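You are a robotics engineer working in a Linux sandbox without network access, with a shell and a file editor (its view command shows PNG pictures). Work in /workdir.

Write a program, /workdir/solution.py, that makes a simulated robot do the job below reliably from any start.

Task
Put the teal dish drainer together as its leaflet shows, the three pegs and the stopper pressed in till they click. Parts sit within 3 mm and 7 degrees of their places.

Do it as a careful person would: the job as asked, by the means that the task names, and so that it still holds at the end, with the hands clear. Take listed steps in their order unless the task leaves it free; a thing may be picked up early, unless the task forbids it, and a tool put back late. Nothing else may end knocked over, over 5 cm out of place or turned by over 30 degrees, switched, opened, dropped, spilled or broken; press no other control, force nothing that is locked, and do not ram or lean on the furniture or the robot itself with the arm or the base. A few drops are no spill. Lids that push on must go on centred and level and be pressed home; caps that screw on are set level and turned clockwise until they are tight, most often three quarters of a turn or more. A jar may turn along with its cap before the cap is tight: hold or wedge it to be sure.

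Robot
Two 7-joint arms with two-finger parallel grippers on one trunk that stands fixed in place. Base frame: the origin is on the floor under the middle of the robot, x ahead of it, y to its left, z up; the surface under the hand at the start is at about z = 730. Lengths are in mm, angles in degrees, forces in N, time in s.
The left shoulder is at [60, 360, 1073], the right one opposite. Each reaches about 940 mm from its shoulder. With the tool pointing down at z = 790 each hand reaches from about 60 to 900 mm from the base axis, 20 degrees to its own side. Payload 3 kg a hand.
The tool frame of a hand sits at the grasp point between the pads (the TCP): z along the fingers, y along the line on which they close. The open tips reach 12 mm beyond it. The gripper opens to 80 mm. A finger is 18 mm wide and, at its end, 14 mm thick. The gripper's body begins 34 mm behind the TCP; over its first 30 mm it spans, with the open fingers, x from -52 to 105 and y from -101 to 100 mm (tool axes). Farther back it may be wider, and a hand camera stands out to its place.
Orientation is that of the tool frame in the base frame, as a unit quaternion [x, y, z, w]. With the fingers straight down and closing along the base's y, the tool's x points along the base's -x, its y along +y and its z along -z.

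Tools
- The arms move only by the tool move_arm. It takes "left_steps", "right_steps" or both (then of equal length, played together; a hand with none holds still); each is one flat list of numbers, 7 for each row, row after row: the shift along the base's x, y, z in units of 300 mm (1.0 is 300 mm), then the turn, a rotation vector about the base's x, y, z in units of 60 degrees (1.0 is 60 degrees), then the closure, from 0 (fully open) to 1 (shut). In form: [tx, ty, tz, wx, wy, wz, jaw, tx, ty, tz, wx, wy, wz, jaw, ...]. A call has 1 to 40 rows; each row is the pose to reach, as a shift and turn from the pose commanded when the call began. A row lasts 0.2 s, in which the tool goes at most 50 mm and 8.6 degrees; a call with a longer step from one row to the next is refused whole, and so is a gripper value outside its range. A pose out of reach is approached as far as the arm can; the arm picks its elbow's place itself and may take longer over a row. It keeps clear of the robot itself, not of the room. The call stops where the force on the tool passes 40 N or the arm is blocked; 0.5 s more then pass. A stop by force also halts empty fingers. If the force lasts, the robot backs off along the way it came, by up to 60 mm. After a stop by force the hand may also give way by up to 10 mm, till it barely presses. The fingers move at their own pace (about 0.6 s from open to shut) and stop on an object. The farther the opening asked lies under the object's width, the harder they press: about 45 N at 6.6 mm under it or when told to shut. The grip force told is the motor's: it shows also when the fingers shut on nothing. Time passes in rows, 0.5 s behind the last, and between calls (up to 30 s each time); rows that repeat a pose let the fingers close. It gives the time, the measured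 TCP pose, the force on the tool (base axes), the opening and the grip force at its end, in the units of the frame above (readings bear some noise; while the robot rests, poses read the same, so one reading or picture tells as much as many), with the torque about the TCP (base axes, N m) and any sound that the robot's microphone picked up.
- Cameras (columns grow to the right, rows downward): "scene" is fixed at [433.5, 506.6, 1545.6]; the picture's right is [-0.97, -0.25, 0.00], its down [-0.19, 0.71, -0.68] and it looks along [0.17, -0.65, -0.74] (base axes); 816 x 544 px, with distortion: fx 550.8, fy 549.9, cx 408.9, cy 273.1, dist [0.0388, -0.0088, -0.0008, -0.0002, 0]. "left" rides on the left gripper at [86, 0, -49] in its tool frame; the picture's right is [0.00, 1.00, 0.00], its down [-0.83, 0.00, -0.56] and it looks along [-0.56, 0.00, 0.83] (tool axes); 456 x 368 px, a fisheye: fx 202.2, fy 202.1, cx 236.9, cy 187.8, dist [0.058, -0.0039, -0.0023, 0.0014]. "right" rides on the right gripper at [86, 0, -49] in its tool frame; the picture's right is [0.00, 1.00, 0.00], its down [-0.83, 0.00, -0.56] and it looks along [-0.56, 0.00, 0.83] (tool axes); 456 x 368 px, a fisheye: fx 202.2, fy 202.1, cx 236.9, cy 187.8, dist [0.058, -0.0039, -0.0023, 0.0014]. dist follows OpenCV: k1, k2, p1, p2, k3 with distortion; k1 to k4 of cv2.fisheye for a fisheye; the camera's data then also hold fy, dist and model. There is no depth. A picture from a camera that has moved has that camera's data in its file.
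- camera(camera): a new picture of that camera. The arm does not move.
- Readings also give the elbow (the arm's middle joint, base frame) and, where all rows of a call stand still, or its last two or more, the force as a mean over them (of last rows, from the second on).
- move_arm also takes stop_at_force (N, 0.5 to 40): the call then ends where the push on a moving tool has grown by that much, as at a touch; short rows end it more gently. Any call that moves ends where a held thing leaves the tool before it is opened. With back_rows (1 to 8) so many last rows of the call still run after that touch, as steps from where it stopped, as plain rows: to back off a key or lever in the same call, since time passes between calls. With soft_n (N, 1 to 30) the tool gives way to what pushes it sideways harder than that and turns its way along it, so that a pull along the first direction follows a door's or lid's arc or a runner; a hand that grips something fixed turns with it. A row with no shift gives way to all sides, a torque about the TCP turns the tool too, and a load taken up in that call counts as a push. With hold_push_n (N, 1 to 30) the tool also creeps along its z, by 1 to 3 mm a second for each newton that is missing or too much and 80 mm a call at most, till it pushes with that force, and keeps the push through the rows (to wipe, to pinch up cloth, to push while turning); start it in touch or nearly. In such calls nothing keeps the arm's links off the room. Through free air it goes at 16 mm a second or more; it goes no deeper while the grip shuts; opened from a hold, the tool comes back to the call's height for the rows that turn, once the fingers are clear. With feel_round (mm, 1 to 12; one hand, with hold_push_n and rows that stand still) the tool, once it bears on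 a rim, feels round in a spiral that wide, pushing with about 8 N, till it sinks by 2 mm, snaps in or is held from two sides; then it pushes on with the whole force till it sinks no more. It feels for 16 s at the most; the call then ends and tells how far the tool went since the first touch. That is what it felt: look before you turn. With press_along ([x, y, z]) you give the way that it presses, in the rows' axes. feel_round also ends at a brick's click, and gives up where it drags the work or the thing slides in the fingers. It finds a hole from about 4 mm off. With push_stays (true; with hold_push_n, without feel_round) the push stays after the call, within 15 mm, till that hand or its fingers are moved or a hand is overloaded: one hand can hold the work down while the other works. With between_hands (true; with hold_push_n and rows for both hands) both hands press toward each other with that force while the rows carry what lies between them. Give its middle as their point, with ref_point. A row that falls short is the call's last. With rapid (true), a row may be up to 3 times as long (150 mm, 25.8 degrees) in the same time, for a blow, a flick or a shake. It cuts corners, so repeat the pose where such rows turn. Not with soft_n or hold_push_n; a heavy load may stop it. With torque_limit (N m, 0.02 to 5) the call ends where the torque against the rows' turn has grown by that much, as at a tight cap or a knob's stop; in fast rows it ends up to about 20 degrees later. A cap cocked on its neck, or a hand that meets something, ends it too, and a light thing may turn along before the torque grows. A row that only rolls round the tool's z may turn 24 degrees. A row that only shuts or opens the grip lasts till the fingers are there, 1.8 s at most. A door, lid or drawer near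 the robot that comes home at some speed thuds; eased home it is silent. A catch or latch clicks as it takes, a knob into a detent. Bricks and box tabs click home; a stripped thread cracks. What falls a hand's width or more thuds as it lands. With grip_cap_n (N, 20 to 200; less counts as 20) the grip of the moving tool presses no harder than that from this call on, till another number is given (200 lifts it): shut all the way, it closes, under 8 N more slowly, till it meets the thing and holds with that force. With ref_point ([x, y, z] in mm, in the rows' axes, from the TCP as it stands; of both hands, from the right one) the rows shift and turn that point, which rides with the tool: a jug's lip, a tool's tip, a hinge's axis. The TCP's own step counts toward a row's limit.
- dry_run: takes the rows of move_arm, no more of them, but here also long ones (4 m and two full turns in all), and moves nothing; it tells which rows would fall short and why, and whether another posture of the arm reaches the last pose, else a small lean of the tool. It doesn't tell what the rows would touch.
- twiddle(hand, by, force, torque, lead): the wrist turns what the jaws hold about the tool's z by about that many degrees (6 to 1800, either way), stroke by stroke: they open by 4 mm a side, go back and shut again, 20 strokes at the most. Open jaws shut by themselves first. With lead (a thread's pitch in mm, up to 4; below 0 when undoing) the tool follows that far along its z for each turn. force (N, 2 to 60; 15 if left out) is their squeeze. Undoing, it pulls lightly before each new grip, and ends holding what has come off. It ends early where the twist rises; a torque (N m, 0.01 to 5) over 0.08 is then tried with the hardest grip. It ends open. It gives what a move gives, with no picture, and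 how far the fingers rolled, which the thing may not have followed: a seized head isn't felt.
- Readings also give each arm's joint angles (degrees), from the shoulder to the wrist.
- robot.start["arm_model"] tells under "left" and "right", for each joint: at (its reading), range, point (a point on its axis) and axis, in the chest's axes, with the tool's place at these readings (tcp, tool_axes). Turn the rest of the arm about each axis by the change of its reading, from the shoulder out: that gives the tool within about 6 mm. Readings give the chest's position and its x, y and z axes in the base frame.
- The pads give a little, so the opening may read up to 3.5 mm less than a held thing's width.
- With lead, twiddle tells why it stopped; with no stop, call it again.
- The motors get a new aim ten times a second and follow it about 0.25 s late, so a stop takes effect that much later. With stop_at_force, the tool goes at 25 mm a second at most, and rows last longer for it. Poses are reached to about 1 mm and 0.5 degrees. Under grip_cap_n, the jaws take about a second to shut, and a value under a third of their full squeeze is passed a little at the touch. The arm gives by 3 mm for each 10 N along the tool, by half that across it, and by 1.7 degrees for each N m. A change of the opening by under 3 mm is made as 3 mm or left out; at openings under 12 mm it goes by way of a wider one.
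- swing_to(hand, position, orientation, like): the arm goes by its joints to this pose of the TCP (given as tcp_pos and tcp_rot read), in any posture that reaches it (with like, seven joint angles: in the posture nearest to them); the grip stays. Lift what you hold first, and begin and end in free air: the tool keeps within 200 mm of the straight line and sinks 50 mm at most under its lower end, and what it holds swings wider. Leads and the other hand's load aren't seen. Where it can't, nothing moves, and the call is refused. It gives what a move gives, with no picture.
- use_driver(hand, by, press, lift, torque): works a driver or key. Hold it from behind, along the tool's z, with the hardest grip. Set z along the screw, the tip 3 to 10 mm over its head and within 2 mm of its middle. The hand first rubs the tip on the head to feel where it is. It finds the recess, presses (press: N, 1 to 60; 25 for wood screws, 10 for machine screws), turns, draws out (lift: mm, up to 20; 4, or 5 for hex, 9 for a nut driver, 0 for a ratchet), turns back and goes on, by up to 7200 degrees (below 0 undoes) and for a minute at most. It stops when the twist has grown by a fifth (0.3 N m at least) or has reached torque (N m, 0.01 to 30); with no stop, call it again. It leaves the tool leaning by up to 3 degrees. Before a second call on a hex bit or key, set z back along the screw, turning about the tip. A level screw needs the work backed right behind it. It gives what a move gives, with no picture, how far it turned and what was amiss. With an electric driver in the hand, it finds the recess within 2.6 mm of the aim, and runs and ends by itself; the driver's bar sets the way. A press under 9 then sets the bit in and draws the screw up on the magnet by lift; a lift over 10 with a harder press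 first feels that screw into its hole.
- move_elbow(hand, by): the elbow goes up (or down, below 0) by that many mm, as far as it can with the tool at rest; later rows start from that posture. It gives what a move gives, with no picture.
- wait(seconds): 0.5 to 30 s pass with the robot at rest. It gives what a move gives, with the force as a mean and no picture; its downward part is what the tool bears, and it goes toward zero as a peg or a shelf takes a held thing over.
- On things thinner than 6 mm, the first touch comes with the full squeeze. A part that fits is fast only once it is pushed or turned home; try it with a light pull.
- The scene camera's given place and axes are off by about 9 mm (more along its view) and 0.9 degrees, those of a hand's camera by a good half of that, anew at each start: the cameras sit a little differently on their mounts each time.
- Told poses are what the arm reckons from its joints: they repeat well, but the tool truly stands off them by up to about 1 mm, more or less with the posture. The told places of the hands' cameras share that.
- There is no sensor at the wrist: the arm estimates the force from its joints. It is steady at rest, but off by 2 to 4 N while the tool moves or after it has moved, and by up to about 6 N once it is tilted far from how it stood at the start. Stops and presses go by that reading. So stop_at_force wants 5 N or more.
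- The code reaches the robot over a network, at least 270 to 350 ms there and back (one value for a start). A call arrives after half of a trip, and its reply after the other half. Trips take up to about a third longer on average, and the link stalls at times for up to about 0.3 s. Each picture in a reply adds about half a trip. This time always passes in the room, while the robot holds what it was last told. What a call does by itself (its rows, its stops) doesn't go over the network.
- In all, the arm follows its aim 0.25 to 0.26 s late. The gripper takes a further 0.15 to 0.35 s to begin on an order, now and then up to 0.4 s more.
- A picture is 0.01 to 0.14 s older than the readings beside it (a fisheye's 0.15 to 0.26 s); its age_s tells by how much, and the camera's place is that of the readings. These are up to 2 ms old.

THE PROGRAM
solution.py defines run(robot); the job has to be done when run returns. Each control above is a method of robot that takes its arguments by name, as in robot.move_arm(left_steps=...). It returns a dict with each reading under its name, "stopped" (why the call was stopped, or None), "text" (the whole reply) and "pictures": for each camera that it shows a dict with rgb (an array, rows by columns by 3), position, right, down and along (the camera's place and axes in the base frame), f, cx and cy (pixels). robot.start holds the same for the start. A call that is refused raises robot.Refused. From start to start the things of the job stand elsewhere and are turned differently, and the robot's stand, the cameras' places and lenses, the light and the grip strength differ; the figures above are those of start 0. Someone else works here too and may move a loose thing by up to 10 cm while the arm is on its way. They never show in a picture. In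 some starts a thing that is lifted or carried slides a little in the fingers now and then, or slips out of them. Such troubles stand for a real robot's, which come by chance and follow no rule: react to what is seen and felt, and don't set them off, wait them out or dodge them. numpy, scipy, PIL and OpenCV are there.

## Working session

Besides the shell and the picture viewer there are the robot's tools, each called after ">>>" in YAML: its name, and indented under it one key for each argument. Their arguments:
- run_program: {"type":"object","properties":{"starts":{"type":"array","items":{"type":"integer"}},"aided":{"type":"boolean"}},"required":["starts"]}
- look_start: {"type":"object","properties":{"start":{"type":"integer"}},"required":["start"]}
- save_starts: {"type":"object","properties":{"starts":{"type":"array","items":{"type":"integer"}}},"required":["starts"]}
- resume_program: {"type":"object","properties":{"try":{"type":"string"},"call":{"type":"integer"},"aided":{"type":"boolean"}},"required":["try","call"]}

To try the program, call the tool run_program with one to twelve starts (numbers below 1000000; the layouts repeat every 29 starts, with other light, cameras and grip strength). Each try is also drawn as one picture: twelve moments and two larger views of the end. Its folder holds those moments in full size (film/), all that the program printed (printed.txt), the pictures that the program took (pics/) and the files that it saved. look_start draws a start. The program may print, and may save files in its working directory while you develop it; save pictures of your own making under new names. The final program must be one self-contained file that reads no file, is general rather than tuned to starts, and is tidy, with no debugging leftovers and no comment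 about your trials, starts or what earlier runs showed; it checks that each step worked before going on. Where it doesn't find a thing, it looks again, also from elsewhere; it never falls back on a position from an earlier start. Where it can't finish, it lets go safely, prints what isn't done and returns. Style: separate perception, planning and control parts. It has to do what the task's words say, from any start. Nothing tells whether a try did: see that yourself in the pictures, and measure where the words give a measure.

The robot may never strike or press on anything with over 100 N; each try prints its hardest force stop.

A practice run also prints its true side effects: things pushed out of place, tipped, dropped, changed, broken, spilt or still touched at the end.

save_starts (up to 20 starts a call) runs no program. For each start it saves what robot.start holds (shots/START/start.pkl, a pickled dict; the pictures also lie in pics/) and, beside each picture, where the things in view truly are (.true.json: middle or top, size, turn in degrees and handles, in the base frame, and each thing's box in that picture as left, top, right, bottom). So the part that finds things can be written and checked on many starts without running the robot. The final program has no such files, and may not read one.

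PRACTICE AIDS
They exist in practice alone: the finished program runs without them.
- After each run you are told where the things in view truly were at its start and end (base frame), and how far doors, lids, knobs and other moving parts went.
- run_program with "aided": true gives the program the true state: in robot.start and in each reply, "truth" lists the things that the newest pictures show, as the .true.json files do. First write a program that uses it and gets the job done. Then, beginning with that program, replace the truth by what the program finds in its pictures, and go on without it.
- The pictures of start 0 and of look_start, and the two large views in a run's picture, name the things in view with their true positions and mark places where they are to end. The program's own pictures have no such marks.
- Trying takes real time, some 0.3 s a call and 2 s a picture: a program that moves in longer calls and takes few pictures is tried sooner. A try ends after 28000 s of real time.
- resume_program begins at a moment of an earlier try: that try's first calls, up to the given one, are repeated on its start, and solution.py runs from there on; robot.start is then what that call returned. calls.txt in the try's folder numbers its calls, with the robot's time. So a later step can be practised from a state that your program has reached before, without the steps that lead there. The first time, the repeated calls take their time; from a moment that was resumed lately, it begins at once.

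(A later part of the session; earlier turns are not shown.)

```bash
cd /workdir && cat src/e_plan.py
```

```text
# ======================================================================================================
# Planning: reach, clearance, routes, grasps and viewpoints
# ======================================================================================================

SIDES = {"left": 1, "right": -1}
SHOULDERS = {side: np.array([60.0, 360.0 * sign, 1073.0]) for side, sign in SIDES.items()}
UPPER_ARM, FOREARM, WRIST_OFFSET, TOOL_LENGTH = 326.0, 393.0, 88.0, 207.0
LONGEST_REACH = 712.0
ROLL_RANGE, ROLL_MIDDLE = 150.0, -45.0      # of the left hand's yaw against the arm's bearing
DOWN = turn("y", 180)
CAMERA = frame((86, 0, -49), np.array([[0, 1, 0], [-0.8277, 0, -0.5612], [-0.5612, 0, 0.8277]]).T)
MARGINS = (1, 2, 4, 8, 13)
SAG = 22.0                                  # room under a carried part, in case it slides in the fingers
ARM_GAP = 25.0
DRAG_OPENING = 56.0
EASY, AWKWARD = 5.0, 8.5                    # costs of a transfer
BOWL = np.vstack([-UP, ring(0.4, -0.92, count=6), ring(0.75, -0.66, count=12), ring(0.97, -0.25, count=14)])
MEETING = np.array([520.0, 0.0, 1000.0])    # where one hand passes a part to the other
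APPROACH = 70.0
FINGERTIP = 12.0


def other(side):
    return "left" if side == "right" else "right"


def tool_pose(position, yaw=0.0, lean=0.0):
    """The hand pointing down with its camera behind it; a lean swings the fingers forward."""
    return level(*position, yaw) @ turn("y", -lean) @ DOWN


def rest_pose(side):
    return tool_pose((450, 430 * SIDES[side], 1050))


def wrist_of(side, pose):
    """The wrist's centre, in the posture that brings it nearest to the shoulder."""
    axis = pose[:3, 2]
    flange = pose[:3, 3] - TOOL_LENGTH * axis
    inward = SHOULDERS[side] - flange
    return flange + WRIST_OFFSET * unit(inward - (inward @ axis) * axis)


def heading(side, pose):
    """The hand's yaw, counted so that the last joint has no stop between two reachable headings."""
    x, y = (pose[:3, 3] - SHOULDERS[side])[:2]
    middle = np.degrees(np.arctan2(y, x)) + ROLL_MIDDLE * SIDES[side]
    upright = (pose @ DOWN)[:3, :3]
    yaw = np.degrees(np.arctan2(upright[1, 0] - upright[0, 1], upright[0, 0] + upright[1, 1]))
    return middle + wrap(yaw - middle), abs(wrap(yaw - middle))


def strain(side, pose):
    """How near the arm is to its limits: 0 at ease, up to 2 at the limits, infinite beyond them."""
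    stretch = np.linalg.norm(wrist_of(side, pose) - SHOULDERS[side])
    if not 240 < stretch < LONGEST_REACH or (twist := heading(side, pose)[1]) > ROLL_RANGE:
        return np.inf
    return max(0, 1 - (LONGEST_REACH - stretch) / 40) + max(0, 1 - (ROLL_RANGE - twist) / 30)


def forearm_spheres(side, pose):
    """Centres and radii of spheres that enclose the wrist, the lobe on its inner side, and the forearm."""
    wrist, shoulder = wrist_of(side, pose), SHOULDERS[side]
    length, line = np.linalg.norm(wrist - shoulder), unit(wrist - shoulder)
    along = min(UPPER_ARM, (length ** 2 + UPPER_ARM ** 2 - FOREARM ** 2) / (2 * length))
    elbow = shoulder + along * line + np.sqrt(UPPER_ARM ** 2 - along ** 2) * unit(UP - line[2] * line)
    lobe = wrist + 80 * SIDES[side] * unit(np.cross(pose[:3, 2], line))
    centres = np.vstack([lobe, lobe + 90 * unit(elbow - wrist), np.linspace(wrist, elbow, 5)])
    return centres, np.array([60, 50, 65, 65, 70, 75, 75])


def arm_spheres(side, pose):
    """Centres and radii of spheres that enclose the hand and the forearm."""
    hand = np.array([(0, -30, -15, 38), (0, 30, -15, 38), (95, 0, -65, 32), (-35, 0, -63, 28), (0, -50, -137, 58),
                     (0, 50, -137, 58), (0, 0, -TOOL_LENGTH, 75)] + [(0, y, -73, 48) for y in (-70, -25, 25, 70)])
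    centres, radii = forearm_spheres(side, pose)
    return np.vstack([carry(pose, hand[:, :3]), centres]), np.append(hand[:, 3], radii)


def arm_gap(spheres, others):
    distances = np.linalg.norm(spheres[0][:, None] - others[0], axis=2)
    return (distances - spheres[1][:, None] - others[1]).min()


@cache
def hand_points(opening):
    """Points on the fingers, and on the rest of the hand."""
    fingers, rest = hand_solids(opening)
    return np.vstack([Solid(corners).skin(2.5) for corners in fingers]), palm_points()


@cache
def palm_points():
    return np.vstack([Solid(corners).skin(7.0) for corners in hand_solids(0)[1]])


class Relief:
    """The height of everything on the table, in cells of a millimetre."""
    ORIGIN, SIZE = np.array([250, -750]), np.array([950, 1400])

    def __init__(self, world, without=()):
        heights = np.zeros(self.SIZE, np.float32)
        clutter = np.kron(ndimage.maximum_filter(world.clutter, 5), np.ones((int(CELL), int(CELL))))
        x, y = (np.array([AREA_X[0], AREA_Y[0]]) - self.ORIGIN).astype(int)
        heights[x:x + clutter.shape[0], y:y + clutter.shape[1]] = clutter
        heights += TABLE
        for shape, pose in world.bodies(without):
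            for solid in (solid.at(pose) for solid in shape.solids):
                low, high = self.cells(solid.corners.min(0)), self.cells(solid.corners.max(0))
                cells = grid(np.arange(low[0], high[0] + 1), np.arange(low[1], high[1] + 1))
                under, top = solid.span(cells + self.ORIGIN)
                np.maximum.at(heights, tuple(cells[top >= under].T), top[top >= under].astype(np.float32))
        self.grown = {}
        for smaller, margin in itertools.pairwise((0,) + MARGINS):
            disc = cv2.getStructuringElement(cv2.MORPH_ELLIPSE, (2 * (margin - smaller) + 1,) * 2)
            heights = self.grown[margin] = cv2.dilate(heights, disc)

    def cells(self, points):
        return np.clip(np.round(points[..., :2] - self.ORIGIN).astype(int), 0, self.SIZE - 1)

    def room(self, points, headroom):
        """The widest of the margins that the points keep to all sides; 0 if they keep none."""
        cells, lowest = tuple(self.cells(points).T), points[:, 2] - headroom
        return next((margin for margin in MARGINS[::-1] if (lowest > self.grown[margin][cells]).all()), 0)

    def spares_forearm(self, side, pose):
        centres, radii = forearm_spheres(side, pose)
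        return self.room((centres[:, None] + radii[:, None, None] * BOWL).reshape(-1, 3), 8) == MARGINS[-1]

    def crowding(self, pose, opening):
        """A cost for how tightly the hand fits at a pose, and on the way straight down to it."""
        fingers, rest = hand_points(round(opening))
        finger_room = self.room(carry(pose, fingers), 1.0)
        palm_room = finger_room and self.room(carry(pose, rest), 4.0)
        return 3 / finger_room + 12 / palm_room if palm_room >= 4 else np.inf


def glide(side, start, goal, stride=45.0):
    """The poses on a straight move, a row apart, turning the way that the last joint allows."""
    yaws = heading(side, start)[0], heading(side, goal)[0]
    first, last = (turn("z", -yaw) @ pose for yaw, pose in zip(yaws, (start, goal)))
    swing = rotation_between(first, last)
    count = int(max(gap(start, goal) / stride, (abs(yaws[1] - yaws[0]) + np.linalg.norm(swing)) / 7.5)) + 1
    poses = []
    for share in np.arange(1, count + 1) / count:
        pose = turn("z", np.interp(share, (0, 1), yaws)) @ turn(swing, share * np.linalg.norm(swing)) @ first
        poses.append(frame(start[:3, 3] + share * (goal - start)[:3, 3], pose[:3, :3]))
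    return poses


def route(side, start, goal, relief, opening, other_arm, load=None):
    """Corners of a way that goes straight up from the start, across clear of everything, and straight down
    to the goal; None if there is none. `load` holds the points of a carried part, in the tool frame."""
    hand = np.vstack(hand_points(round(opening)))[::3]

    def free(corners):
        if not all(np.isfinite(strain(side, pose)) for pose in corners[1:]):
            return False
        for pose in [corners[0]] + [p for pair in itertools.pairwise(corners) for p in glide(side, *pair, 15)]:
            if relief.room(carry(pose, hand), 15) < 8 or arm_gap(arm_spheres(side, pose), other_arm) < ARM_GAP:
                return False
            if load is not None and relief.room(carry(pose, load), SAG) < 8:
                return False
            stretch = np.linalg.norm(wrist_of(side, pose) - SHOULDERS[side])
            if stretch > LONGEST_REACH + 3 or not relief.spares_forearm(side, pose):
                return False
        return True

    def drawn_in(pose, by):
        return frame(by * unit((SHOULDERS[side] - pose[:3, 3]) * [1, 1, 0])) @ pose

    ends = start[2, 3], goal[2, 3]
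    for detour in (0, 80, 160):
        for z in np.arange(min(ends), max(*ends, 1010) + 20, 15):
            first, last = at_height(start, max(z, ends[0])), at_height(goal, max(z, ends[1]))
            corners = [first, drawn_in(first, detour), drawn_in(last, detour), last] if detour else [first, last]
            if free(corners):
                return corners + [goal]
    return None


@dataclass
class Transfer:
    """One way to take a part and to put it into a seat."""
    cost: float
    side: str
    part: Thing
    grip: np.ndarray        # the tool's pose in the part's frame
    opening: float
    goal: np.ndarray        # the part's place in its new host: the seat, or the seat turned round


@dataclass
class Rescue:
    """One way to pick up a fallen part, and to pass it to the other hand for a transfer."""
    side: str
    grip: np.ndarray
    opening: float
    width: float
    meeting: np.ndarray     # the part's pose while it is passed
    transfer: Transfer


@dataclass
class Drag:
    """One way to slide a rail over the table, under the fingertips."""
    cost: float
    side: str
    part: Thing
    touch: np.ndarray       # the tool's pose in the part's frame
    opening: float
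    goal: np.ndarray


def grips(kind, leans):
    """The ways to hold a kind of part, each with a cost."""
    handling = kind.handling
    for spin, lean in grid(np.arange(0, 360, kind.period or 15), leans):
        for (rank, height), offset in itertools.product(enumerate(handling.heights), handling.offsets):
            dip = FINGERTIP * (np.cos(np.radians(lean)) - 1) + 9 * abs(np.sin(np.radians(lean)))
            yield 0.5 * rank + abs(lean) / 12 + abs(offset) / 25, tool_pose((offset, 0, height + dip), spin, lean)


class Judge:
    """Rates poses of the hands over one relief, and remembers its ratings."""

    def __init__(self, relief):
        self.relief, self.known = relief, {}

    def cost(self, side, pose, opening):
        key = side, opening, (pose.round(2) + 0.0).tobytes()
            cost = strain(side, pose)
            if np.isfinite(cost):
                cost += strain(side, raised(pose, 70)) + self.relief.crowding(pose, opening)
            if np.isfinite(cost) and not self.relief.spares_forearm(side, pose):
                cost = np.inf
            self.known[key] = cost

    def takings(self, kind, pose, leans):
        """The feasible ways to take a part that stands at a pose: cost, side, grip and opening."""
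        for (cost, grip), side in itertools.product(grips(kind, leans), SIDES):
            tool = pose @ grip
            if np.isinf(strain(side, tool)):
                continue
            crowding, opening = min((self.cost(side, tool, opening) + 0.6 * rank, opening)
                                    for rank, opening in enumerate(kind.handling.openings))
            if np.isfinite(crowding):
                yield cost + crowding + max(0, -tool[1, 3] * SIDES[side]) / 100, side, grip, opening

    def setting(self, side, kind, grip, seat, yaw_before):
        """The best turn about its z axis for a held part to go into a seat: the cost, and that turn."""
        ways = []
        for spin in np.arange(0, 360, 180 if kind.period else 15):
            tool = seat @ turn("z", spin) @ grip
            cost = self.cost(side, tool, kind.handling.width + 1)
            ways.append((cost + abs(heading(side, tool)[0] - yaw_before) / 150 if np.isfinite(cost) else cost, spin))
        return min(ways)


def transfers(world, parts, host, seat):
    """The ways to bring one of the parts into a seat: easy upright ones first, then the others by their cost."""
    judge, found = Judge(Relief(world)), []
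    for leans, limit in (((0,), EASY), ((-10, 10, -20, 20, -30, 30), np.inf)):
        for part in parts:
            for cost, side, grip, opening in judge.takings(part.kind, part.pose, leans):
                more, spin = judge.setting(side, part.kind, grip, host.pose @ seat, heading(side, part.pose @ grip)[0])
                found.append(Transfer(cost + more, side, part, grip, opening, seat @ turn("z", spin)))
        found.sort(key=lambda transfer: transfer.cost)
        while found and found[0].cost < limit:
            yield found.pop(0)


def pinchings(judge, part):
    """The feasible ways to pinch a fallen part from above: cost, side, grip, opening and width."""
    for (point, axis, width), way, side in itertools.product(part.kind.handling.pinches, (-1, 1), SIDES):
        closing = way * np.array(axis, float)
        down = unit(-part.pose[2, :3] + (part.pose[2, :3] @ closing) * closing)
        upright = frame(point, np.column_stack([np.cross(closing, down), closing, down]))
        for lean, gape in itertools.product((0, -15, 15), (22, 12)):
            for back in np.arange(0, 11.6, 0.5):
                grip = upright @ turn("y", lean) @ shift(z=-back)
                cost = judge.cost(side, part.pose @ grip, min(80, width + gape))
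                if np.isfinite(cost):
                    yield cost + abs(lean) / 10 + back / 4 + 8 / gape, side, grip, min(80, width + gape), width
                    break


def hands_clear(grip, opening, other_grip, other_opening):
    """Whether two hands can come to their grips on one part, and leave them."""
    hand, points = hand_shape(round(opening)), np.vstack(hand_points(round(other_opening)))
    return not any(hand.touches(carry(shift(z=back) @ inverse(grip) @ other_grip @ shift(z=-other_back), points), 3)
                   for back, other_back in ((0, 0), (0, 15), (0, 35), (15, 0), (35, 0)))


def meetings(side, grip, other_grip):
    """The part's poses at which one hand can pass it to the other, each from its own side: cost and pose."""
    inward = unit(grip[:3, 2] - other_grip[:3, 2])
    middle = -grip[:3, 2] - other_grip[:3, 2] + 0.2 * grip[:3, 0]
    top = unit(middle - (middle @ inward) * inward)
    across = -SIDES[side] * inward
    axes = np.array([np.cross(across, top), across, top])
    for yaw, roll in itertools.product((0, -30, 30), (0, -30, 30)):
        pose = frame(MEETING) @ turn("z", yaw) @ turn("y", roll) @ frame(axes=axes)
        tools = {side: pose @ grip, other(side): pose @ other_grip}
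        cost = sum(strain(hand, tool) + heading(hand, tool)[1] / 100 for hand, tool in tools.items())
        if np.isfinite(cost) and arm_gap(*(forearm_spheres(*pair) for pair in tools.items())) > ARM_GAP:
            yield cost + (abs(yaw) + abs(roll)) / 100, pose


def rescues(world, part, host, seat):
    """The ways to bring a fallen part into a seat, by way of both hands."""
    kind, judge, cleared = part.kind, Judge(Relief(world)), Judge(Relief(world, [part]))
    for _, side, grip, opening, width in sorted(pinchings(judge, part), key=lambda way: way[0]):
        found = []
        for (cost, second), wide in itertools.product(grips(kind, (0,)), kind.handling.openings):
            more, spin = cleared.setting(other(side), kind, second, host.pose @ seat, 0)
            if np.isfinite(more) and hands_clear(grip, width + 10, second, wide):
                transfer = Transfer(cost + more - wide / 10, other(side), part, second, wide, seat @ turn("z", spin))
                found += [(transfer.cost + strained, Rescue(side, grip, opening, width, meeting, transfer))
                          for strained, meeting in meetings(side, grip, second)]
        yield from (rescue for _, rescue in sorted(found, key=lambda pair: pair[0])[:3])


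def thumbs(world, part):
    """The ways to set the shut fingertips on top of a part, the best first: side and the tool's pose in its frame."""
    judge, ways = Judge(Relief(world, [part])), []
    for side, spin in itertools.product(SIDES, range(0, 360, 15)):
        touch = tool_pose((0, 0, part.kind.height + FINGERTIP), spin)
        tool = part.pose @ touch
        cost = judge.cost(side, tool, 0) + heading(side, tool)[1] / 200 + gap(tool, rest_pose(side)) / 300
        ways.append((cost, side, touch))
    return [(side, touch) for cost, side, touch in sorted(ways, key=lambda way: way[0]) if np.isfinite(cost)]


def free_spots(world, side, kind, grip):
    """Poses on the table where a held part can be set down with room all round, those near the base first."""
    judge, base = Judge(Relief(world)), world.all(BASE)[0].pose
    places = grid(np.arange(400, 780, 25), SIDES[side] * np.arange(-100, 420, 25))
    for (x, y), yaw in itertools.product(sorted(places, key=lambda at: np.hypot(*at - base[:2, 3])), (0, 90, 180, 270)):
        pose = level(x, y, TABLE, yaw)
        if judge.relief.room(carry(pose, kind.shape.skin + UP), 0) == MARGINS[-1]:
            if judge.cost(side, pose @ grip, kind.handling.openings[0]) < 1.3:
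                yield pose


def slide(start, goal, stride):
    """The level poses on a straight slide from one to another."""
    yaw = wrap(yaw_of(goal) - yaw_of(start))
    count = int((gap(start, goal) + 1.5 * abs(yaw)) / stride) + 1
    return [frame(share * (goal - start)[:3, 3]) @ start @ turn("z", share * yaw)
            for share in np.arange(1, count + 1) / count]


def touches(pose, turning):
    """The ways to set the fingertips on a rail that lies at a pose: cost, side, the tool's pose in the
    rail's frame, and opening. Open fingers in line with the rail can turn it; shut ones reach farther."""
    ways = [(abs(lean) / 25 + abs(offset) / 25, side, offset, spin, lean, DRAG_OPENING)
            for side, offset, spin, lean in itertools.product(SIDES, (0, -30, 30), (-90, 90), range(-35, 36, 7))]
    for side, offset, askew in itertools.product(() if turning else SIDES, (0, -35, 35, -65, 65), (0, -25, 25)):
        x, y = carry(inverse(pose), SHOULDERS[side])[:2]
        spin = np.degrees(np.arctan2(-y, offset - x)) + askew
        for lean in (14, 26, -14, -26, -35, -43):
            cost = 1 + abs(lean) / 25 + abs(offset) / 40 + abs(askew) / 50
            ways.append((cost, side, offset, spin + 180 * (lean < 0), lean, 0))
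    for cost, side, offset, spin, lean, opening in sorted(ways):
        tip = shift(-9 * np.sign(lean), 0, -FINGERTIP)
        yield cost, side, tool_pose((offset, 0, RAIL_HEIGHT), spin, lean) @ tip, opening


class Dragging:
    """Plans how to slide a rail to where a hand can take it easily."""
    STEP, TURN, FARTHEST = 20.0, 15.0, 7.0
    MOVES = [(x, y, 0) for x in (-1, 0, 1) for y in (-1, 0, 1) if x or y] + [(0, 0, -1), (0, 0, 1)]

    def __init__(self, world, rail):
        self.rail, self.judge = rail, Judge(Relief(world, [rail]))
        self.foot = RAIL.shape.skin[RAIL.shape.skin[:, 2] < 0.1] + 3 * UP

    def pose(self, node):
        return shift(self.STEP * node[0], self.STEP * node[1]) @ self.rail.pose @ turn("z", self.TURN * node[2])

    def room(self, pose):
        on_table = 380 < pose[0, 3] < 950 and abs(pose[1, 3]) < 420
        return self.judge.relief.room(carry(pose, self.foot), 0) if on_table else 0

    def stretch(self, start, goal):
        """The ways to make one straight slide."""
        way = slide(start, goal, 14)
        if min(map(self.room, way)) >= min(4, max(1, self.room(start))):
            for cost, side, touch, opening in touches(start, abs(wrap(yaw_of(goal) - yaw_of(start))) > 1):
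                costs = (self.judge.cost(side, pose @ touch, opening) for pose in [start] + way[::-1])
                if all(map(np.isfinite, costs)):
                    cost += self.judge.cost(side, start @ touch, opening)
                    yield Drag(cost, side, self.rail, touch, opening, goal)

    def search(self):
        """The cheapest way over a lattice of poses: its cost, and its poses after the first."""
        best, frontier, done = (np.inf, []), [(0, [(0, 0, 0)])], set()
        while frontier and frontier[0][0] < min(self.FARTHEST, best[0] - 3):
            cost, nodes = heapq.heappop(frontier)
            pose = self.pose(nodes[-1])
            if nodes[-1] in done or len(nodes) > 1 and not any(self.stretch(self.pose(nodes[-2]), pose)):
                continue
            done.add(nodes[-1])
            ease = min((way[0] for way in self.judge.takings(RAIL, pose, (0,))), default=np.inf)
            if len(nodes) > 1 and cost + 2 * ease < best[0] and self.room(pose) >= 8:
                best = cost + 2 * ease, [self.pose(node) for node in nodes[1:]]
            for move in self.MOVES:
                price = 0.3 * np.hypot(*move[:2]) + 0.6 * abs(move[2]) + 1 / max(self.room(pose), 1)
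                heapq.heappush(frontier, (cost + price, nodes + [tuple(np.add(nodes[-1], move))]))
        return best


def drags(world, rails):
    """The ways to make the first stretch of the easiest slide of one of the rails, the best first."""
    planners = [Dragging(world, rail) for rail in rails]
    (_, poses), planner = min(((planner.search(), planner) for planner in planners), key=lambda pair: pair[0][0])
    for goal in poses[::-1]:
        ways = sorted(planner.stretch(planner.rail.pose, goal), key=lambda drag: drag.cost)
        if ways:
            return ways
    return []


def aimed(target, yaw, lean, distance, below_axis=0.0):
    """The tool's pose at which its camera has the target that far off, some degrees under its axis."""
    camera = tool_pose((0, 0, 0), yaw, lean) @ CAMERA
    sight = (camera @ turn("x", -below_axis))[:3, 2]
    return tool_pose(np.asarray(target) - distance * sight - camera[:3, 3], yaw, lean)


def viewpoints(side, kind, pose, holder, world, relief):
    """Poses from which a hand's camera sees a part from the side while the other hand, at the pose
    `holder`, holds it. The best come first."""
    middle = carry(pose, (0, 0, 0.4 * kind.height))
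    blockers = [(hand_shape(round(kind.handling.width)), holder)] + world.bodies()
    other_arm, found = arm_spheres(other(side), holder), []
    tilts = (8, -12), (25, -2)
    for yaw, (lean, below_axis), distance in itertools.product(range(0, 360, 15), tilts, (270, 320, 380)):
        tool = aimed(middle, yaw, lean, distance, below_axis)
        cost = strain(side, tool)
        if np.isinf(cost) or arm_gap(arm_spheres(side, tool), other_arm) < ARM_GAP + 10:
            continue
        if relief.room(carry(tool, np.vstack(hand_points(80))), 20) == MARGINS[-1]:
            eye = (tool @ CAMERA)[:3, 3]
            points = carry(pose, kind.shape.shown(carry(inverse(pose), eye))[:, :3])
            seen = 1 - hidden(eye, points, blockers, 1).mean()
            sideways = min(0.85, abs(unit((eye - middle)[:2]) @ holder[:2, 1]))
            found.append((cost + distance / 100 - 4 * seen - 3 * sideways, tool))
    return [tool for _, tool in sorted(found, key=lambda pair: pair[0])]
```

```bash
cd /workdir && cat src/f_rig.py
```

```text
# ======================================================================================================
# Control: the arms, grippers and cameras
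# ======================================================================================================

REST_JOINTS = (-5, -26, -5, 148, 0, 58, -8)


class Trouble(Exception):
    """Something is not as it was expected to be."""


class Rig:
    """The robot, commanded in poses. Each move starts from the pose that the arm tells, so that what it
    fell short by before is made good."""

    def __init__(self, robot):
        self.robot, self.readings = robot, robot.start
        self.openings = {side: self.width(side) for side in SIDES}
        self.clicked = False
        self.forget_mounts()

    def forget_mounts(self):
        self.mounts = {side: Estimate(np.eye(4), 6, 0.6) for side in SIDES}

    def pose(self, side):
        axes = Rotation.from_quat(self.readings[f"{side}_tcp_rot"]).as_matrix()
        return frame(self.readings[f"{side}_tcp_pos"], axes)

    def width(self, side):
        return self.readings[f"{side}_grip_width"]

    def spheres(self, side):
        return arm_spheres(side, self.pose(side))

    def listen(self, reply):
        """Keeps track of whether a catch has snapped shut, and has not popped open again."""
        heard = str(reply.get("heard"))
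        self.clicked = (self.clicked or "snap" in heard) and "pop" not in heard

    def look(self, side):
        reply = self.robot.camera(camera=side)
        self.listen(reply)
        picture = reply["pictures"][side]
        hands = [(hand_shape(round(self.width(hand)), hand == side), self.pose(hand)) for hand in SIDES]
        return View(picture, self.mounts[side], hands)

    def rows(self, side, poses):
        here, jaw = self.pose(side), np.clip(1 - self.openings[side] / 80, 0, 1)
        rows, turned = [], np.zeros(3)
        for pose in poses:
            short = rotation_between(here, pose)
            turned = min(short, short - 360 * unit(short), key=lambda way: np.linalg.norm(way - turned))
            rows += [*(pose - here)[:3, 3] / 300, *turned / 60, jaw]
        return {f"{side}_steps": [float(value) for value in rows]}

    def play(self, side, poses, **options):
        """Runs through the poses, one a row. Tells why the arm was stopped, if it was."""
        for start in range(0, len(poses), 22):
            self.readings = self.robot.move_arm(**self.rows(side, poses[start:start + 22]), **options)
            self.listen(self.readings)
            if "left the tool" in str(self.readings["stopped"]):
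                raise Trouble(f"a part slipped out of the {side} hand")
            if self.readings["stopped"]:
                return self.readings["stopped"]
        return None

    def path(self, side, corners, stride):
        """The rows along straight moves from corner to corner, with a pause at each."""
        poses = []
        for start, goal in itertools.pairwise([self.pose(side)] + list(corners)):
            if gap(start, goal) > 0.01 or not poses:
                poses += glide(side, start, goal, stride) + [goal]
        return poses

    def move(self, side, corners, stride=42.0):
        """Moves through free air."""
        stopped = self.play(side, self.path(side, corners, stride))
        for _ in range(2):
            if not stopped and 2 < gap(self.pose(side), corners[-1]) < 25:
                stopped = self.play(side, self.path(side, corners[-1:], stride))
        if stopped or gap(self.pose(side), corners[-1]) > 6:
            raise Trouble(f"the {side} arm did not get through: {stopped or 'it fell short'}")

    def feel(self, side, goal, stride=5.0, force=7.0):
        """Moves slowly toward a pose. Tells whether the tool met something before it."""
        start = self.pose(side)
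        lined_up = at_height(goal, start[2, 3]) if gap(at_height(goal, start[2, 3]), start) < 3 else start
        return bool(self.play(side, glide(side, lined_up, goal, stride) + [goal], stop_at_force=force))

    def press(self, side, force, poses=None, **options):
        """Pushes straight down with a force, where the tool is or along some poses."""
        return self.play(side, poses or [self.pose(side)] * 8, hold_push_n=force, press_along=[0, 0, -1], **options)

    def jaws(self, side, opening):
        """Opens to a width, or shuts with full force at 0."""
        if opening != self.openings[side]:
            self.openings[side] = opening
            self.play(side, [self.pose(side)] * 5)

    def straighten(self, side):
        """Brings the elbow of a resting arm back on top; it wanders as the arm works."""
        if np.abs(np.subtract(self.readings[f"{side}_joint angles"], REST_JOINTS)).max() > 30:
            pose = rest_pose(side)
            self.readings = self.robot.swing_to(hand=side, position=pose[:3, 3].tolist(), like=list(REST_JOINTS),
                                                orientation=Rotation.from_matrix(pose[:3, :3]).as_quat().tolist())

    def reaches(self, side, poses):
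        """Asks the robot whether the arm could go through the poses."""
        picked = [poses[k] for k in np.unique(np.linspace(0, len(poses) - 1, 40).round().astype(int))]
        try:
            return "every row is in reach" in self.robot.dry_run(**self.rows(side, picked))["text"]
        except self.robot.Refused:
            return False
```

```bash
cd /workdir && cat src/g_job.py
```

```text
# ======================================================================================================
# Control: the job
# ======================================================================================================

OVERVIEW = ((520, 180, 970), (600, 400, 970), (770, 330, 960), (780, 70, 950))
AROUND_BASE = ((65, 10, 220), (0, 25, 260), (0, -20, 200), (-75, 10, 220), (-150, 0, 220))    # yaw, lean, distance
LOWEST_LOOK = 880.0
HOVER = 12.0
ROUNDS = 10

# Where a part is tried, one after the other, if it does not go in: along and across the fingers, and its yaw.
PROBES = ((0, 0, 0), (0, 0, 0), (1.1, 0, 0), (-1.1, 0, 0), (0, 0.9, 0), (0, -0.9, 0),
          (1.5, 1.2, 0), (-1.5, -1.2, 0), (-1.5, 1.2, 0), (1.5, -1.2, 0))
SLOT_PROBES = ((0, 0, 0), (0, 0, 0), (0, 0.5, 0), (0, -0.5, 0), (0, 0, 0.8), (0, 0, -0.8), (0, 1, 0), (0, -1, 0),
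               (0, 0.5, -1), (0, -0.5, 1), (0, -0.5, -1), (0, 0.5, 1), (0, 1.5, 0), (0, -1.5, 0))


@dataclass
class Load:
    """A part in a hand."""
    side: str
    part: Thing
    grip: np.ndarray            # the tool's pose in the part's frame, as last measured
    width: float = None
    anchor: np.ndarray = None   # the grip as it was taken, or as it was found after a slide


class Assembly:
    """Builds the drainer."""

    def __init__(self, robot):
        self.rig, self.world, self.load = Rig(robot), World(), None

    # ---- Looking round

    def tour(self, stations):
        """Takes a picture at each of the poses that `stations` gives for a side, with one hand after the other."""
        views = []
        for side in SIDES:
            self.rig.jaws(side, 80)
            for pose in stations(side):
                if np.isfinite(strain(side, pose)):
                    self.rig.move(side, [pose])
                    views.append(self.rig.look(side))
            self.rig.move(side, [rest_pose(side)])
            self.rig.straighten(side)
        return views

    def survey(self, round_number):
        """Looks at the whole table, from other places in each round, and finds out anew where everything is."""
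        for side in SIDES:
            self.rest(side)
        aside = (0, -1, 1)[round_number % 3]
        views = self.tour(lambda side: [tool_pose((x - 30 * abs(aside), y * SIDES[side], z), 25 * aside)
                                        for x, y, z in OVERVIEW])
        guess = Chart(views).guesses(BASE.shape, BASE.cues, (0, 180), 1)[0]

        def around_base(side):
            poses = [aimed(guess[:3, 3], yaw * SIDES[side] + 15 * aside, lean, distance)
                     for yaw, lean, distance in AROUND_BASE]
            return [at_height(pose, max(pose[2, 3], LOWEST_LOOK)) for pose in poses]

        views += self.tour(around_base)
        if not self.world.things:
            pose, borne = calibrate(views, guess)
            DEBUG.append(("calibrate", np.round(borne, 2), pose))
            if min(borne, default=0) < BASE.sure:
                self.rig.forget_mounts()
                raise Trouble("the pictures of the base do not agree")
            self.world.stock(pose)
        self.world.update(views)

    # ---- Moving about

    def way(self, side, start, goal, opening, load=None, relief=None):
        points = carry(inverse(load.grip), load.part.kind.shape.skin) if load else None
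        relief = relief or Relief(self.world, [load.part] if load else ())
        return route(side, start, goal, relief, opening, self.rig.spheres(other(side)), points)

    def feasible(self, side, corners):
        return bool(corners) and self.rig.reaches(side, self.rig.path(side, corners, 42))

    def travel(self, side, goal):
        """Takes a hand up and across to straight above a pose, clear of everything."""
        load = self.load if self.load and self.load.side == side else None
        corners = self.way(side, self.rig.pose(side), goal, self.rig.width(side), load)
        if corners is None:
            raise Trouble(f"the {side} hand has no free way")
        self.rig.move(side, corners[:-1], 30 if load else 42)

    def rest(self, side):
        here = self.rig.pose(side)
        if gap(here, rest_pose(side)) > 5:
            corners = self.world.things and self.way(side, here, rest_pose(side), self.rig.width(side))
            self.rig.move(side, corners or [at_height(here, max(here[2, 3], LOWEST_LOOK + 30)), rest_pose(side)])
        self.rig.straighten(side)

    def approach(self, side, goal, part, short=0):
        """Moves slowly to a pose. Only its last `short` mm may be barred."""
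        if gap(self.rig.pose(side), goal) > 1 and self.rig.feel(side, goal) and gap(self.rig.pose(side), goal) > short:
            raise Trouble(f"the {side} hand met something on its way to the {part.kind.name}")

    def come_over(self, side, part, tool, opening):
        """Brings a hand over a part, looks whether it is still there, and comes to just above the pose
        `tool` in its frame."""
        rig = self.rig
        rig.openings[side] = opening
        self.travel(side, at_height(part.pose @ tool, part.top + 50))
        self.approach(side, at_height(part.pose @ tool, part.top + 50), part)
        if not self.world.track(part.root, [rig.look(side)]):
            raise Trouble(f"the {part.kind.name} is not where it was")
        rig.move(side, [at_height(part.pose @ tool, part.top + 22)], 15)

    # ---- Taking

    def holds(self, load):
        return abs(self.rig.width(load.side) - load.width + 0.8) < 1.9

    def grasp(self, side, part, pose, width):
        """Shuts the fingers on a part that is at a pose, and gives it as a load. They centre it between them."""
        rig, opening = self.rig, self.rig.openings[side]
        grip = inverse(pose) @ rig.pose(side)
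        rig.jaws(side, 0)
        load = Load(side, part, grip, width, grip)
        if not self.holds(load):
            rig.jaws(side, opening)
            raise Trouble(f"the fingers did not close on the {part.kind.name}")
        return load

    def take(self, side, part, grip, opening, width, to_floor=False):
        """Picks a part up. The fingertips may be sent down to what it lies on."""
        rig = self.rig
        self.come_over(side, part, grip, opening)
        self.approach(side, raised(part.pose @ grip, -2.5 * to_floor), part, 5 * to_floor)
        across = (inverse(part.pose @ grip) @ rig.pose(side))[1, 3] * rig.pose(side)[:3, 1]
        self.load = self.grasp(side, part, frame(across) @ part.pose, width)
        part.lose()
        rig.move(side, [raised(rig.pose(side), 26)], 7)

    def rescue(self, plan):
        """Picks a fallen part up and passes it to the other hand, which takes it by its top."""
        rig, transfer = self.rig, plan.transfer
        giver, taker, part = plan.side, transfer.side, transfer.part
        self.take(giver, part, plan.grip, plan.opening, plan.width, to_floor=True)
        self.travel(giver, plan.meeting @ plan.grip)
        rig.move(giver, [plan.meeting @ plan.grip])
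        rig.openings[taker] = transfer.opening
        before = transfer.grip @ shift(z=-APPROACH)
        self.travel(taker, plan.meeting @ before)
        rig.move(taker, [plan.meeting @ before])
        views = [rig.look(side) for side in SIDES]
        pose, borne = tumble(views, part.kind, rig.pose(giver) @ inverse(self.load.grip), within=4, degrees=8)
        DEBUG.append(("NOTE meet", round(borne, 2), inverse(plan.meeting) @ pose))
        if borne < SURE or not self.holds(self.load):
            raise Trouble(f"the {part.kind.name} is not to be seen in the {giver} hand")
        rig.move(taker, [pose @ before], 15)
        self.approach(taker, pose @ transfer.grip, part)
        self.load = self.grasp(taker, part, rig.pose(taker) @ inverse(transfer.grip), part.kind.handling.width)
        rig.jaws(giver, min(80, plan.width + 10))
        rig.move(giver, [rig.pose(giver) @ shift(z=-2 * APPROACH)], 15)
        self.rest(giver)

    def drag(self, plan):
        """Slides a rail over the table under the fingertips."""
        rig, side, rail = self.rig, plan.side, plan.part
        self.come_over(side, rail, plan.touch, plan.opening)
        rig.feel(side, raised(rail.pose @ plan.touch, -5), 2, 5)
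        rig.press(side, 8)
        if abs((rig.pose(side) - rail.pose @ plan.touch)[2, 3]) > 3.5:
            raise Trouble("the fingertips did not land on the rail")
        way = slide(rail.pose, plan.goal, 7) + [plan.goal] * 2
        stopped = rig.press(side, 8, [pose @ plan.touch for pose in way])
        rail.place = plan.goal
        rig.move(side, [raised(rig.pose(side), 50)], 12)
        if stopped or not self.world.track(rail, [rig.look(side)], 14):
            raise Trouble("the rail did not follow the fingers")

    # ---- Setting down

    def post_observer(self):
        """Brings the free hand to where it sees the held part from the side. Tells whether it did."""
        load, side, relief = self.load, other(self.load.side), Relief(self.world)
        holder = self.rig.pose(load.side)
        self.rig.openings[side] = 80
        for goal in viewpoints(side, load.part.kind, holder @ inverse(load.grip), holder, self.world, relief)[:8]:
            corners = self.way(side, self.rig.pose(side), goal, 80, relief=relief)
            if self.feasible(side, corners):
                self.rig.move(side, corners)
                return True
        return False

    def measure(self, host, observed):
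        """Measures the held part and what it is to go into, in the same pictures."""
        load, world, rig = self.load, self.world, self.rig
        if not self.holds(load):
            raise Trouble(f"the {load.part.kind.name} slipped out of the fingers")
        tool = rig.pose(load.side)
        views = [rig.look(side) for side in (load.side, other(load.side))[:1 + observed]]
        held = [(load.part.kind.shape, tool @ inverse(load.grip))]
        if not world.track(host.root, views, blockers=held):
            raise Trouble(f"the {host.root.kind.name} is not where it was")
        world.register(host, views, held)
        load.grip, slid = world.held_pose(load.part, load.anchor, tool, views)
        if slid:
            load.anchor = load.grip

    def set_in(self, host, goal, entry, clicks=False):
        """Brings the held part to its place `goal` in a host, and feels it in. A part that is to click stops
        a little short of it."""
        load, rig = self.load, self.rig
        side, kind = load.side, load.part.kind

        def tool_at(height, probe=(0, 0, 0)):
            tool = raised(host.pose @ goal @ turn("z", probe[2]), height) @ load.grip
            across = unit(tool[:3, 1] * [1, 1, 0])
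            return frame(probe[0] * np.cross(across, UP) + probe[1] * across) @ tool

        def height_left():
            return rig.pose(side)[2, 3] - tool_at(0)[2, 3]

        self.travel(side, tool_at(entry + HOVER))
        if rig.feel(side, tool_at(entry + HOVER)):
            rig.move(side, [raised(rig.pose(side), HOVER)], 7)
        observed, rig.clicked = self.post_observer(), False
        for probe in SLOT_PROBES if kind is PARTITION else PROBES:
            self.measure(host, observed)
            for height in (entry + 7, entry + 2.5):
                rig.move(side, [tool_at(height, probe)], 6)
            if not rig.feel(side, tool_at(max(entry - 9, -2), probe), 1.6, 6) and entry > 7:
                rig.feel(side, tool_at(-2, probe), 2.0 if entry < 25 else 4.0, 8)
            DEBUG.append(("touch", (round(height_left(), 1), (rig.pose(side) - tool_at(0, probe))[:2, 3].round(1)), np.eye(4)))
            if height_left() < max(entry - (0.8 if clicks else 2.5), 3):
                rig.press(side, 10)
                DEBUG.append(("touch", ("p", round(height_left(), 1)), np.eye(4)))
                if rig.clicked or height_left() < 3.3:
                    return
            rig.move(side, [raised(rig.pose(side), entry + HOVER - height_left())], 7)
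        raise Trouble(f"the {kind.name} does not go in")

    def let_go(self, host, place):
        load, rig = self.load, self.rig
        rig.press(load.side, 2)
        rig.jaws(load.side, min(80, load.width + load.part.kind.handling.release - load.part.kind.handling.width))
        load.part.host, load.part.place, self.load = host, place, None
        rig.move(load.side, [at_height(rig.pose(load.side), load.part.top + above) for above in (20, 65)], 12)

    def put_away(self):
        """Puts what a hand still holds back into its block, or else on a free spot of the table."""
        load, rig = self.load, self.rig
        if not load or not self.holds(load):
            self.load = None
            return
        self.rest(other(load.side))
        if load.part.home and tilt_of(load.grip @ DOWN) < 45:
            block, place = load.part.home
            try:
                self.set_in(block, place, block.kind.height - place[2, 3])
                return self.let_go(block, place)
            except Trouble as trouble:
                print(f"The {load.part.kind.name} does not go back: {trouble}.")
                self.rest(other(load.side))
        for pose in itertools.islice(free_spots(self.world, load.side, load.part.kind, load.grip), 20):
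            if self.feasible(load.side, self.way(load.side, rig.pose(load.side), pose @ load.grip, load.width, load)):
                self.travel(load.side, pose @ load.grip)
                rig.feel(load.side, raised(pose @ load.grip, -3), 4)
                return self.let_go(None, pose)
        raise Trouble(f"there is no place to put the {load.part.kind.name} down")

    def press_home(self, part):
        """Presses a part that stands in its seat with the shut fingertips, till it clicks."""
        rig = self.rig
        for side, touch in thumbs(self.world, part)[:10]:
            if self.feasible(side, self.way(side, rig.pose(side), part.pose @ touch, 0)):
                break
        else:
            raise Trouble(f"no hand can press the {part.kind.name}")
        self.come_over(side, part, touch, 0)
        rig.feel(side, raised(part.pose @ touch, -3), 1.6, 6)
        height, rig.clicked = (rig.pose(side) - part.pose @ touch)[2, 3], False
        for force in (12, 22, 30, 30) if -2 < height < 5.5 else ():
            if not rig.clicked:
                rig.press(side, force, soft_n=2)
        DEBUG.append((f"NOTE thumb {height:.1f} {rig.clicked}", "", np.eye(4)))
        rig.move(side, [raised(rig.pose(side), 40)], 8)
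        part.clicked = rig.clicked
        if not part.clicked:
            part.lose()
            raise Trouble(f"the {part.kind.name} did not click")

    # ---- The steps

    def choose_transfer(self, parts, host, seat):
        """The best of the transfers that the arm can carry out from where it is."""
        for transfer in itertools.islice(transfers(self.world, parts, host, seat), 25):
            side, part = transfer.side, transfer.part
            taking, setting = part.pose @ transfer.grip, host.pose @ transfer.goal @ transfer.grip
            there = self.way(side, self.rig.pose(side), taking, transfer.opening)
            back = there and self.way(side, taking, setting, part.kind.handling.width, Load(side, part, transfer.grip))
            if back and self.feasible(side, there + back):
                return transfer
        return None

    def choose_rescue(self, part, host, seat):
        for plan in itertools.islice(rescues(self.world, part, host, seat), 25):
            side, transfer = plan.side, plan.transfer
            there = self.way(side, self.rig.pose(side), part.pose @ plan.grip, plan.opening)
            if there and self.feasible(side, there + [there[-2], plan.meeting @ plan.grip]):
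                setting = raised(host.pose @ transfer.goal @ transfer.grip, 100)
                if self.feasible(transfer.side, [plan.meeting @ transfer.grip, setting]):
                    return plan
        return None

    def bring_nearer(self, rails):
        """Slides one of the rails to where it is easier to take. Tells whether it did."""
        for plan in drags(self.world, rails)[:10]:
            there = self.way(plan.side, self.rig.pose(plan.side), plan.part.pose @ plan.touch, plan.opening)
            if there and self.feasible(plan.side, there + [plan.goal @ plan.touch]):
                DEBUG.append(("plan", ("DRAG", plan.side, round(plan.cost, 1), plan.opening, plan.goal[:2, 3].round()), plan.touch))
                self.drag(plan)
                self.rest(plan.side)
                return True
        return False

    def fetch(self, parts, host, seat):
        """Gets one of the parts into a hand. Gives the place in the host to which that hand can bring it."""
        kind, transfer = parts[0].kind, self.choose_transfer(parts, host, seat)
        for _ in range(6 if kind is RAIL and not parts[0].stray else 0):
            if transfer and transfer.cost < AWKWARD or not self.bring_nearer(parts):
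                break
            transfer = self.choose_transfer(parts, host, seat)
        if transfer:
            DEBUG.append(("plan", (kind.name, transfer.side, round(transfer.cost, 1)), transfer.grip))
            self.take(transfer.side, transfer.part, transfer.grip, transfer.opening, kind.handling.width)
            return transfer.goal
        if parts[0].stray and (plan := self.choose_rescue(parts[0], host, seat)):
            DEBUG.append(("plan", ("RESCUE", plan.side, round(plan.transfer.cost, 1)), plan.grip))
            self.rescue(plan)
            return plan.transfer.goal
        raise Trouble(f"no hand can get at the {kind.name}")

    def put_in(self, parts, host, seat):
        """Brings one of the parts into a seat, and looks whether it stays there. Gives that part."""
        rig, goal = self.rig, self.fetch(parts, host, seat)
        side, part, handling = self.load.side, self.load.part, self.load.part.kind.handling
        self.set_in(host, goal, handling.entry, handling.clicks)
        if handling.clicks and not rig.clicked:
            rig.press(side, 20)
        self.let_go(host, goal)
        views, part.clicked = [rig.look(side)], rig.clicked
        self.rest(other(side))
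        self.rest(side)
        if not self.world.track(host.root, views) or not (self.world.confirm(part, views) or part.clicked):
            part.lose()
            raise Trouble(f"the {part.kind.name} does not seem to sit in its place")
        return part

    def build_in(self, kind, host, seat):
        """Does one step. A part that has strayed is dealt with before the others of its kind."""
        parts = [part for part in self.world.all(kind) if part.seat is None and not part.missing]
        if not parts:
            raise Trouble(f"no {kind.name} is to be seen")
        part = next((part for part in parts if sits(kind, inverse(host.pose) @ part.pose, seat)), None)
        if part:
            part.host, part.place = host, level_under(inverse(host.pose) @ part.pose, seat[2, 3])
        else:
            part = self.put_in([part for part in parts if part.stray] or parts, host, seat)
        if kind.handling.clicks and not part.clicked:
            self.press_home(part)
        part.seat = seat
        for side in SIDES:
            self.rest(side)

    def run(self):
        """Works in rounds: a survey, then the steps that it shows to be open, till they are done or something
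        goes wrong. The job is done when a survey shows none."""
        for round_number in range(ROUNDS):
            try:
                self.put_away()
                self.survey(round_number)
                if not self.world.open_steps():
                    print("The drainer is together.")
                    return
                while steps := self.world.open_steps():
                    self.build_in(*steps[0])
            except (Trouble, self.rig.robot.Refused) as trouble:
                print(f"Looking again, as {trouble}.")
        self.give_up()

    def give_up(self):
        try:
            self.put_away()
            for side in SIDES:
                self.rest(side)
        except (Trouble, self.rig.robot.Refused) as trouble:
            print(f"The hands are not clear, as {trouble}.")
        steps = self.world.open_steps() if self.world.things else STEPS
        print("Not built in:", ", ".join(kind.name for kind, _, _ in steps) or "nothing, but the last check is open")


def run(robot):
    Assembly(robot).run()
```

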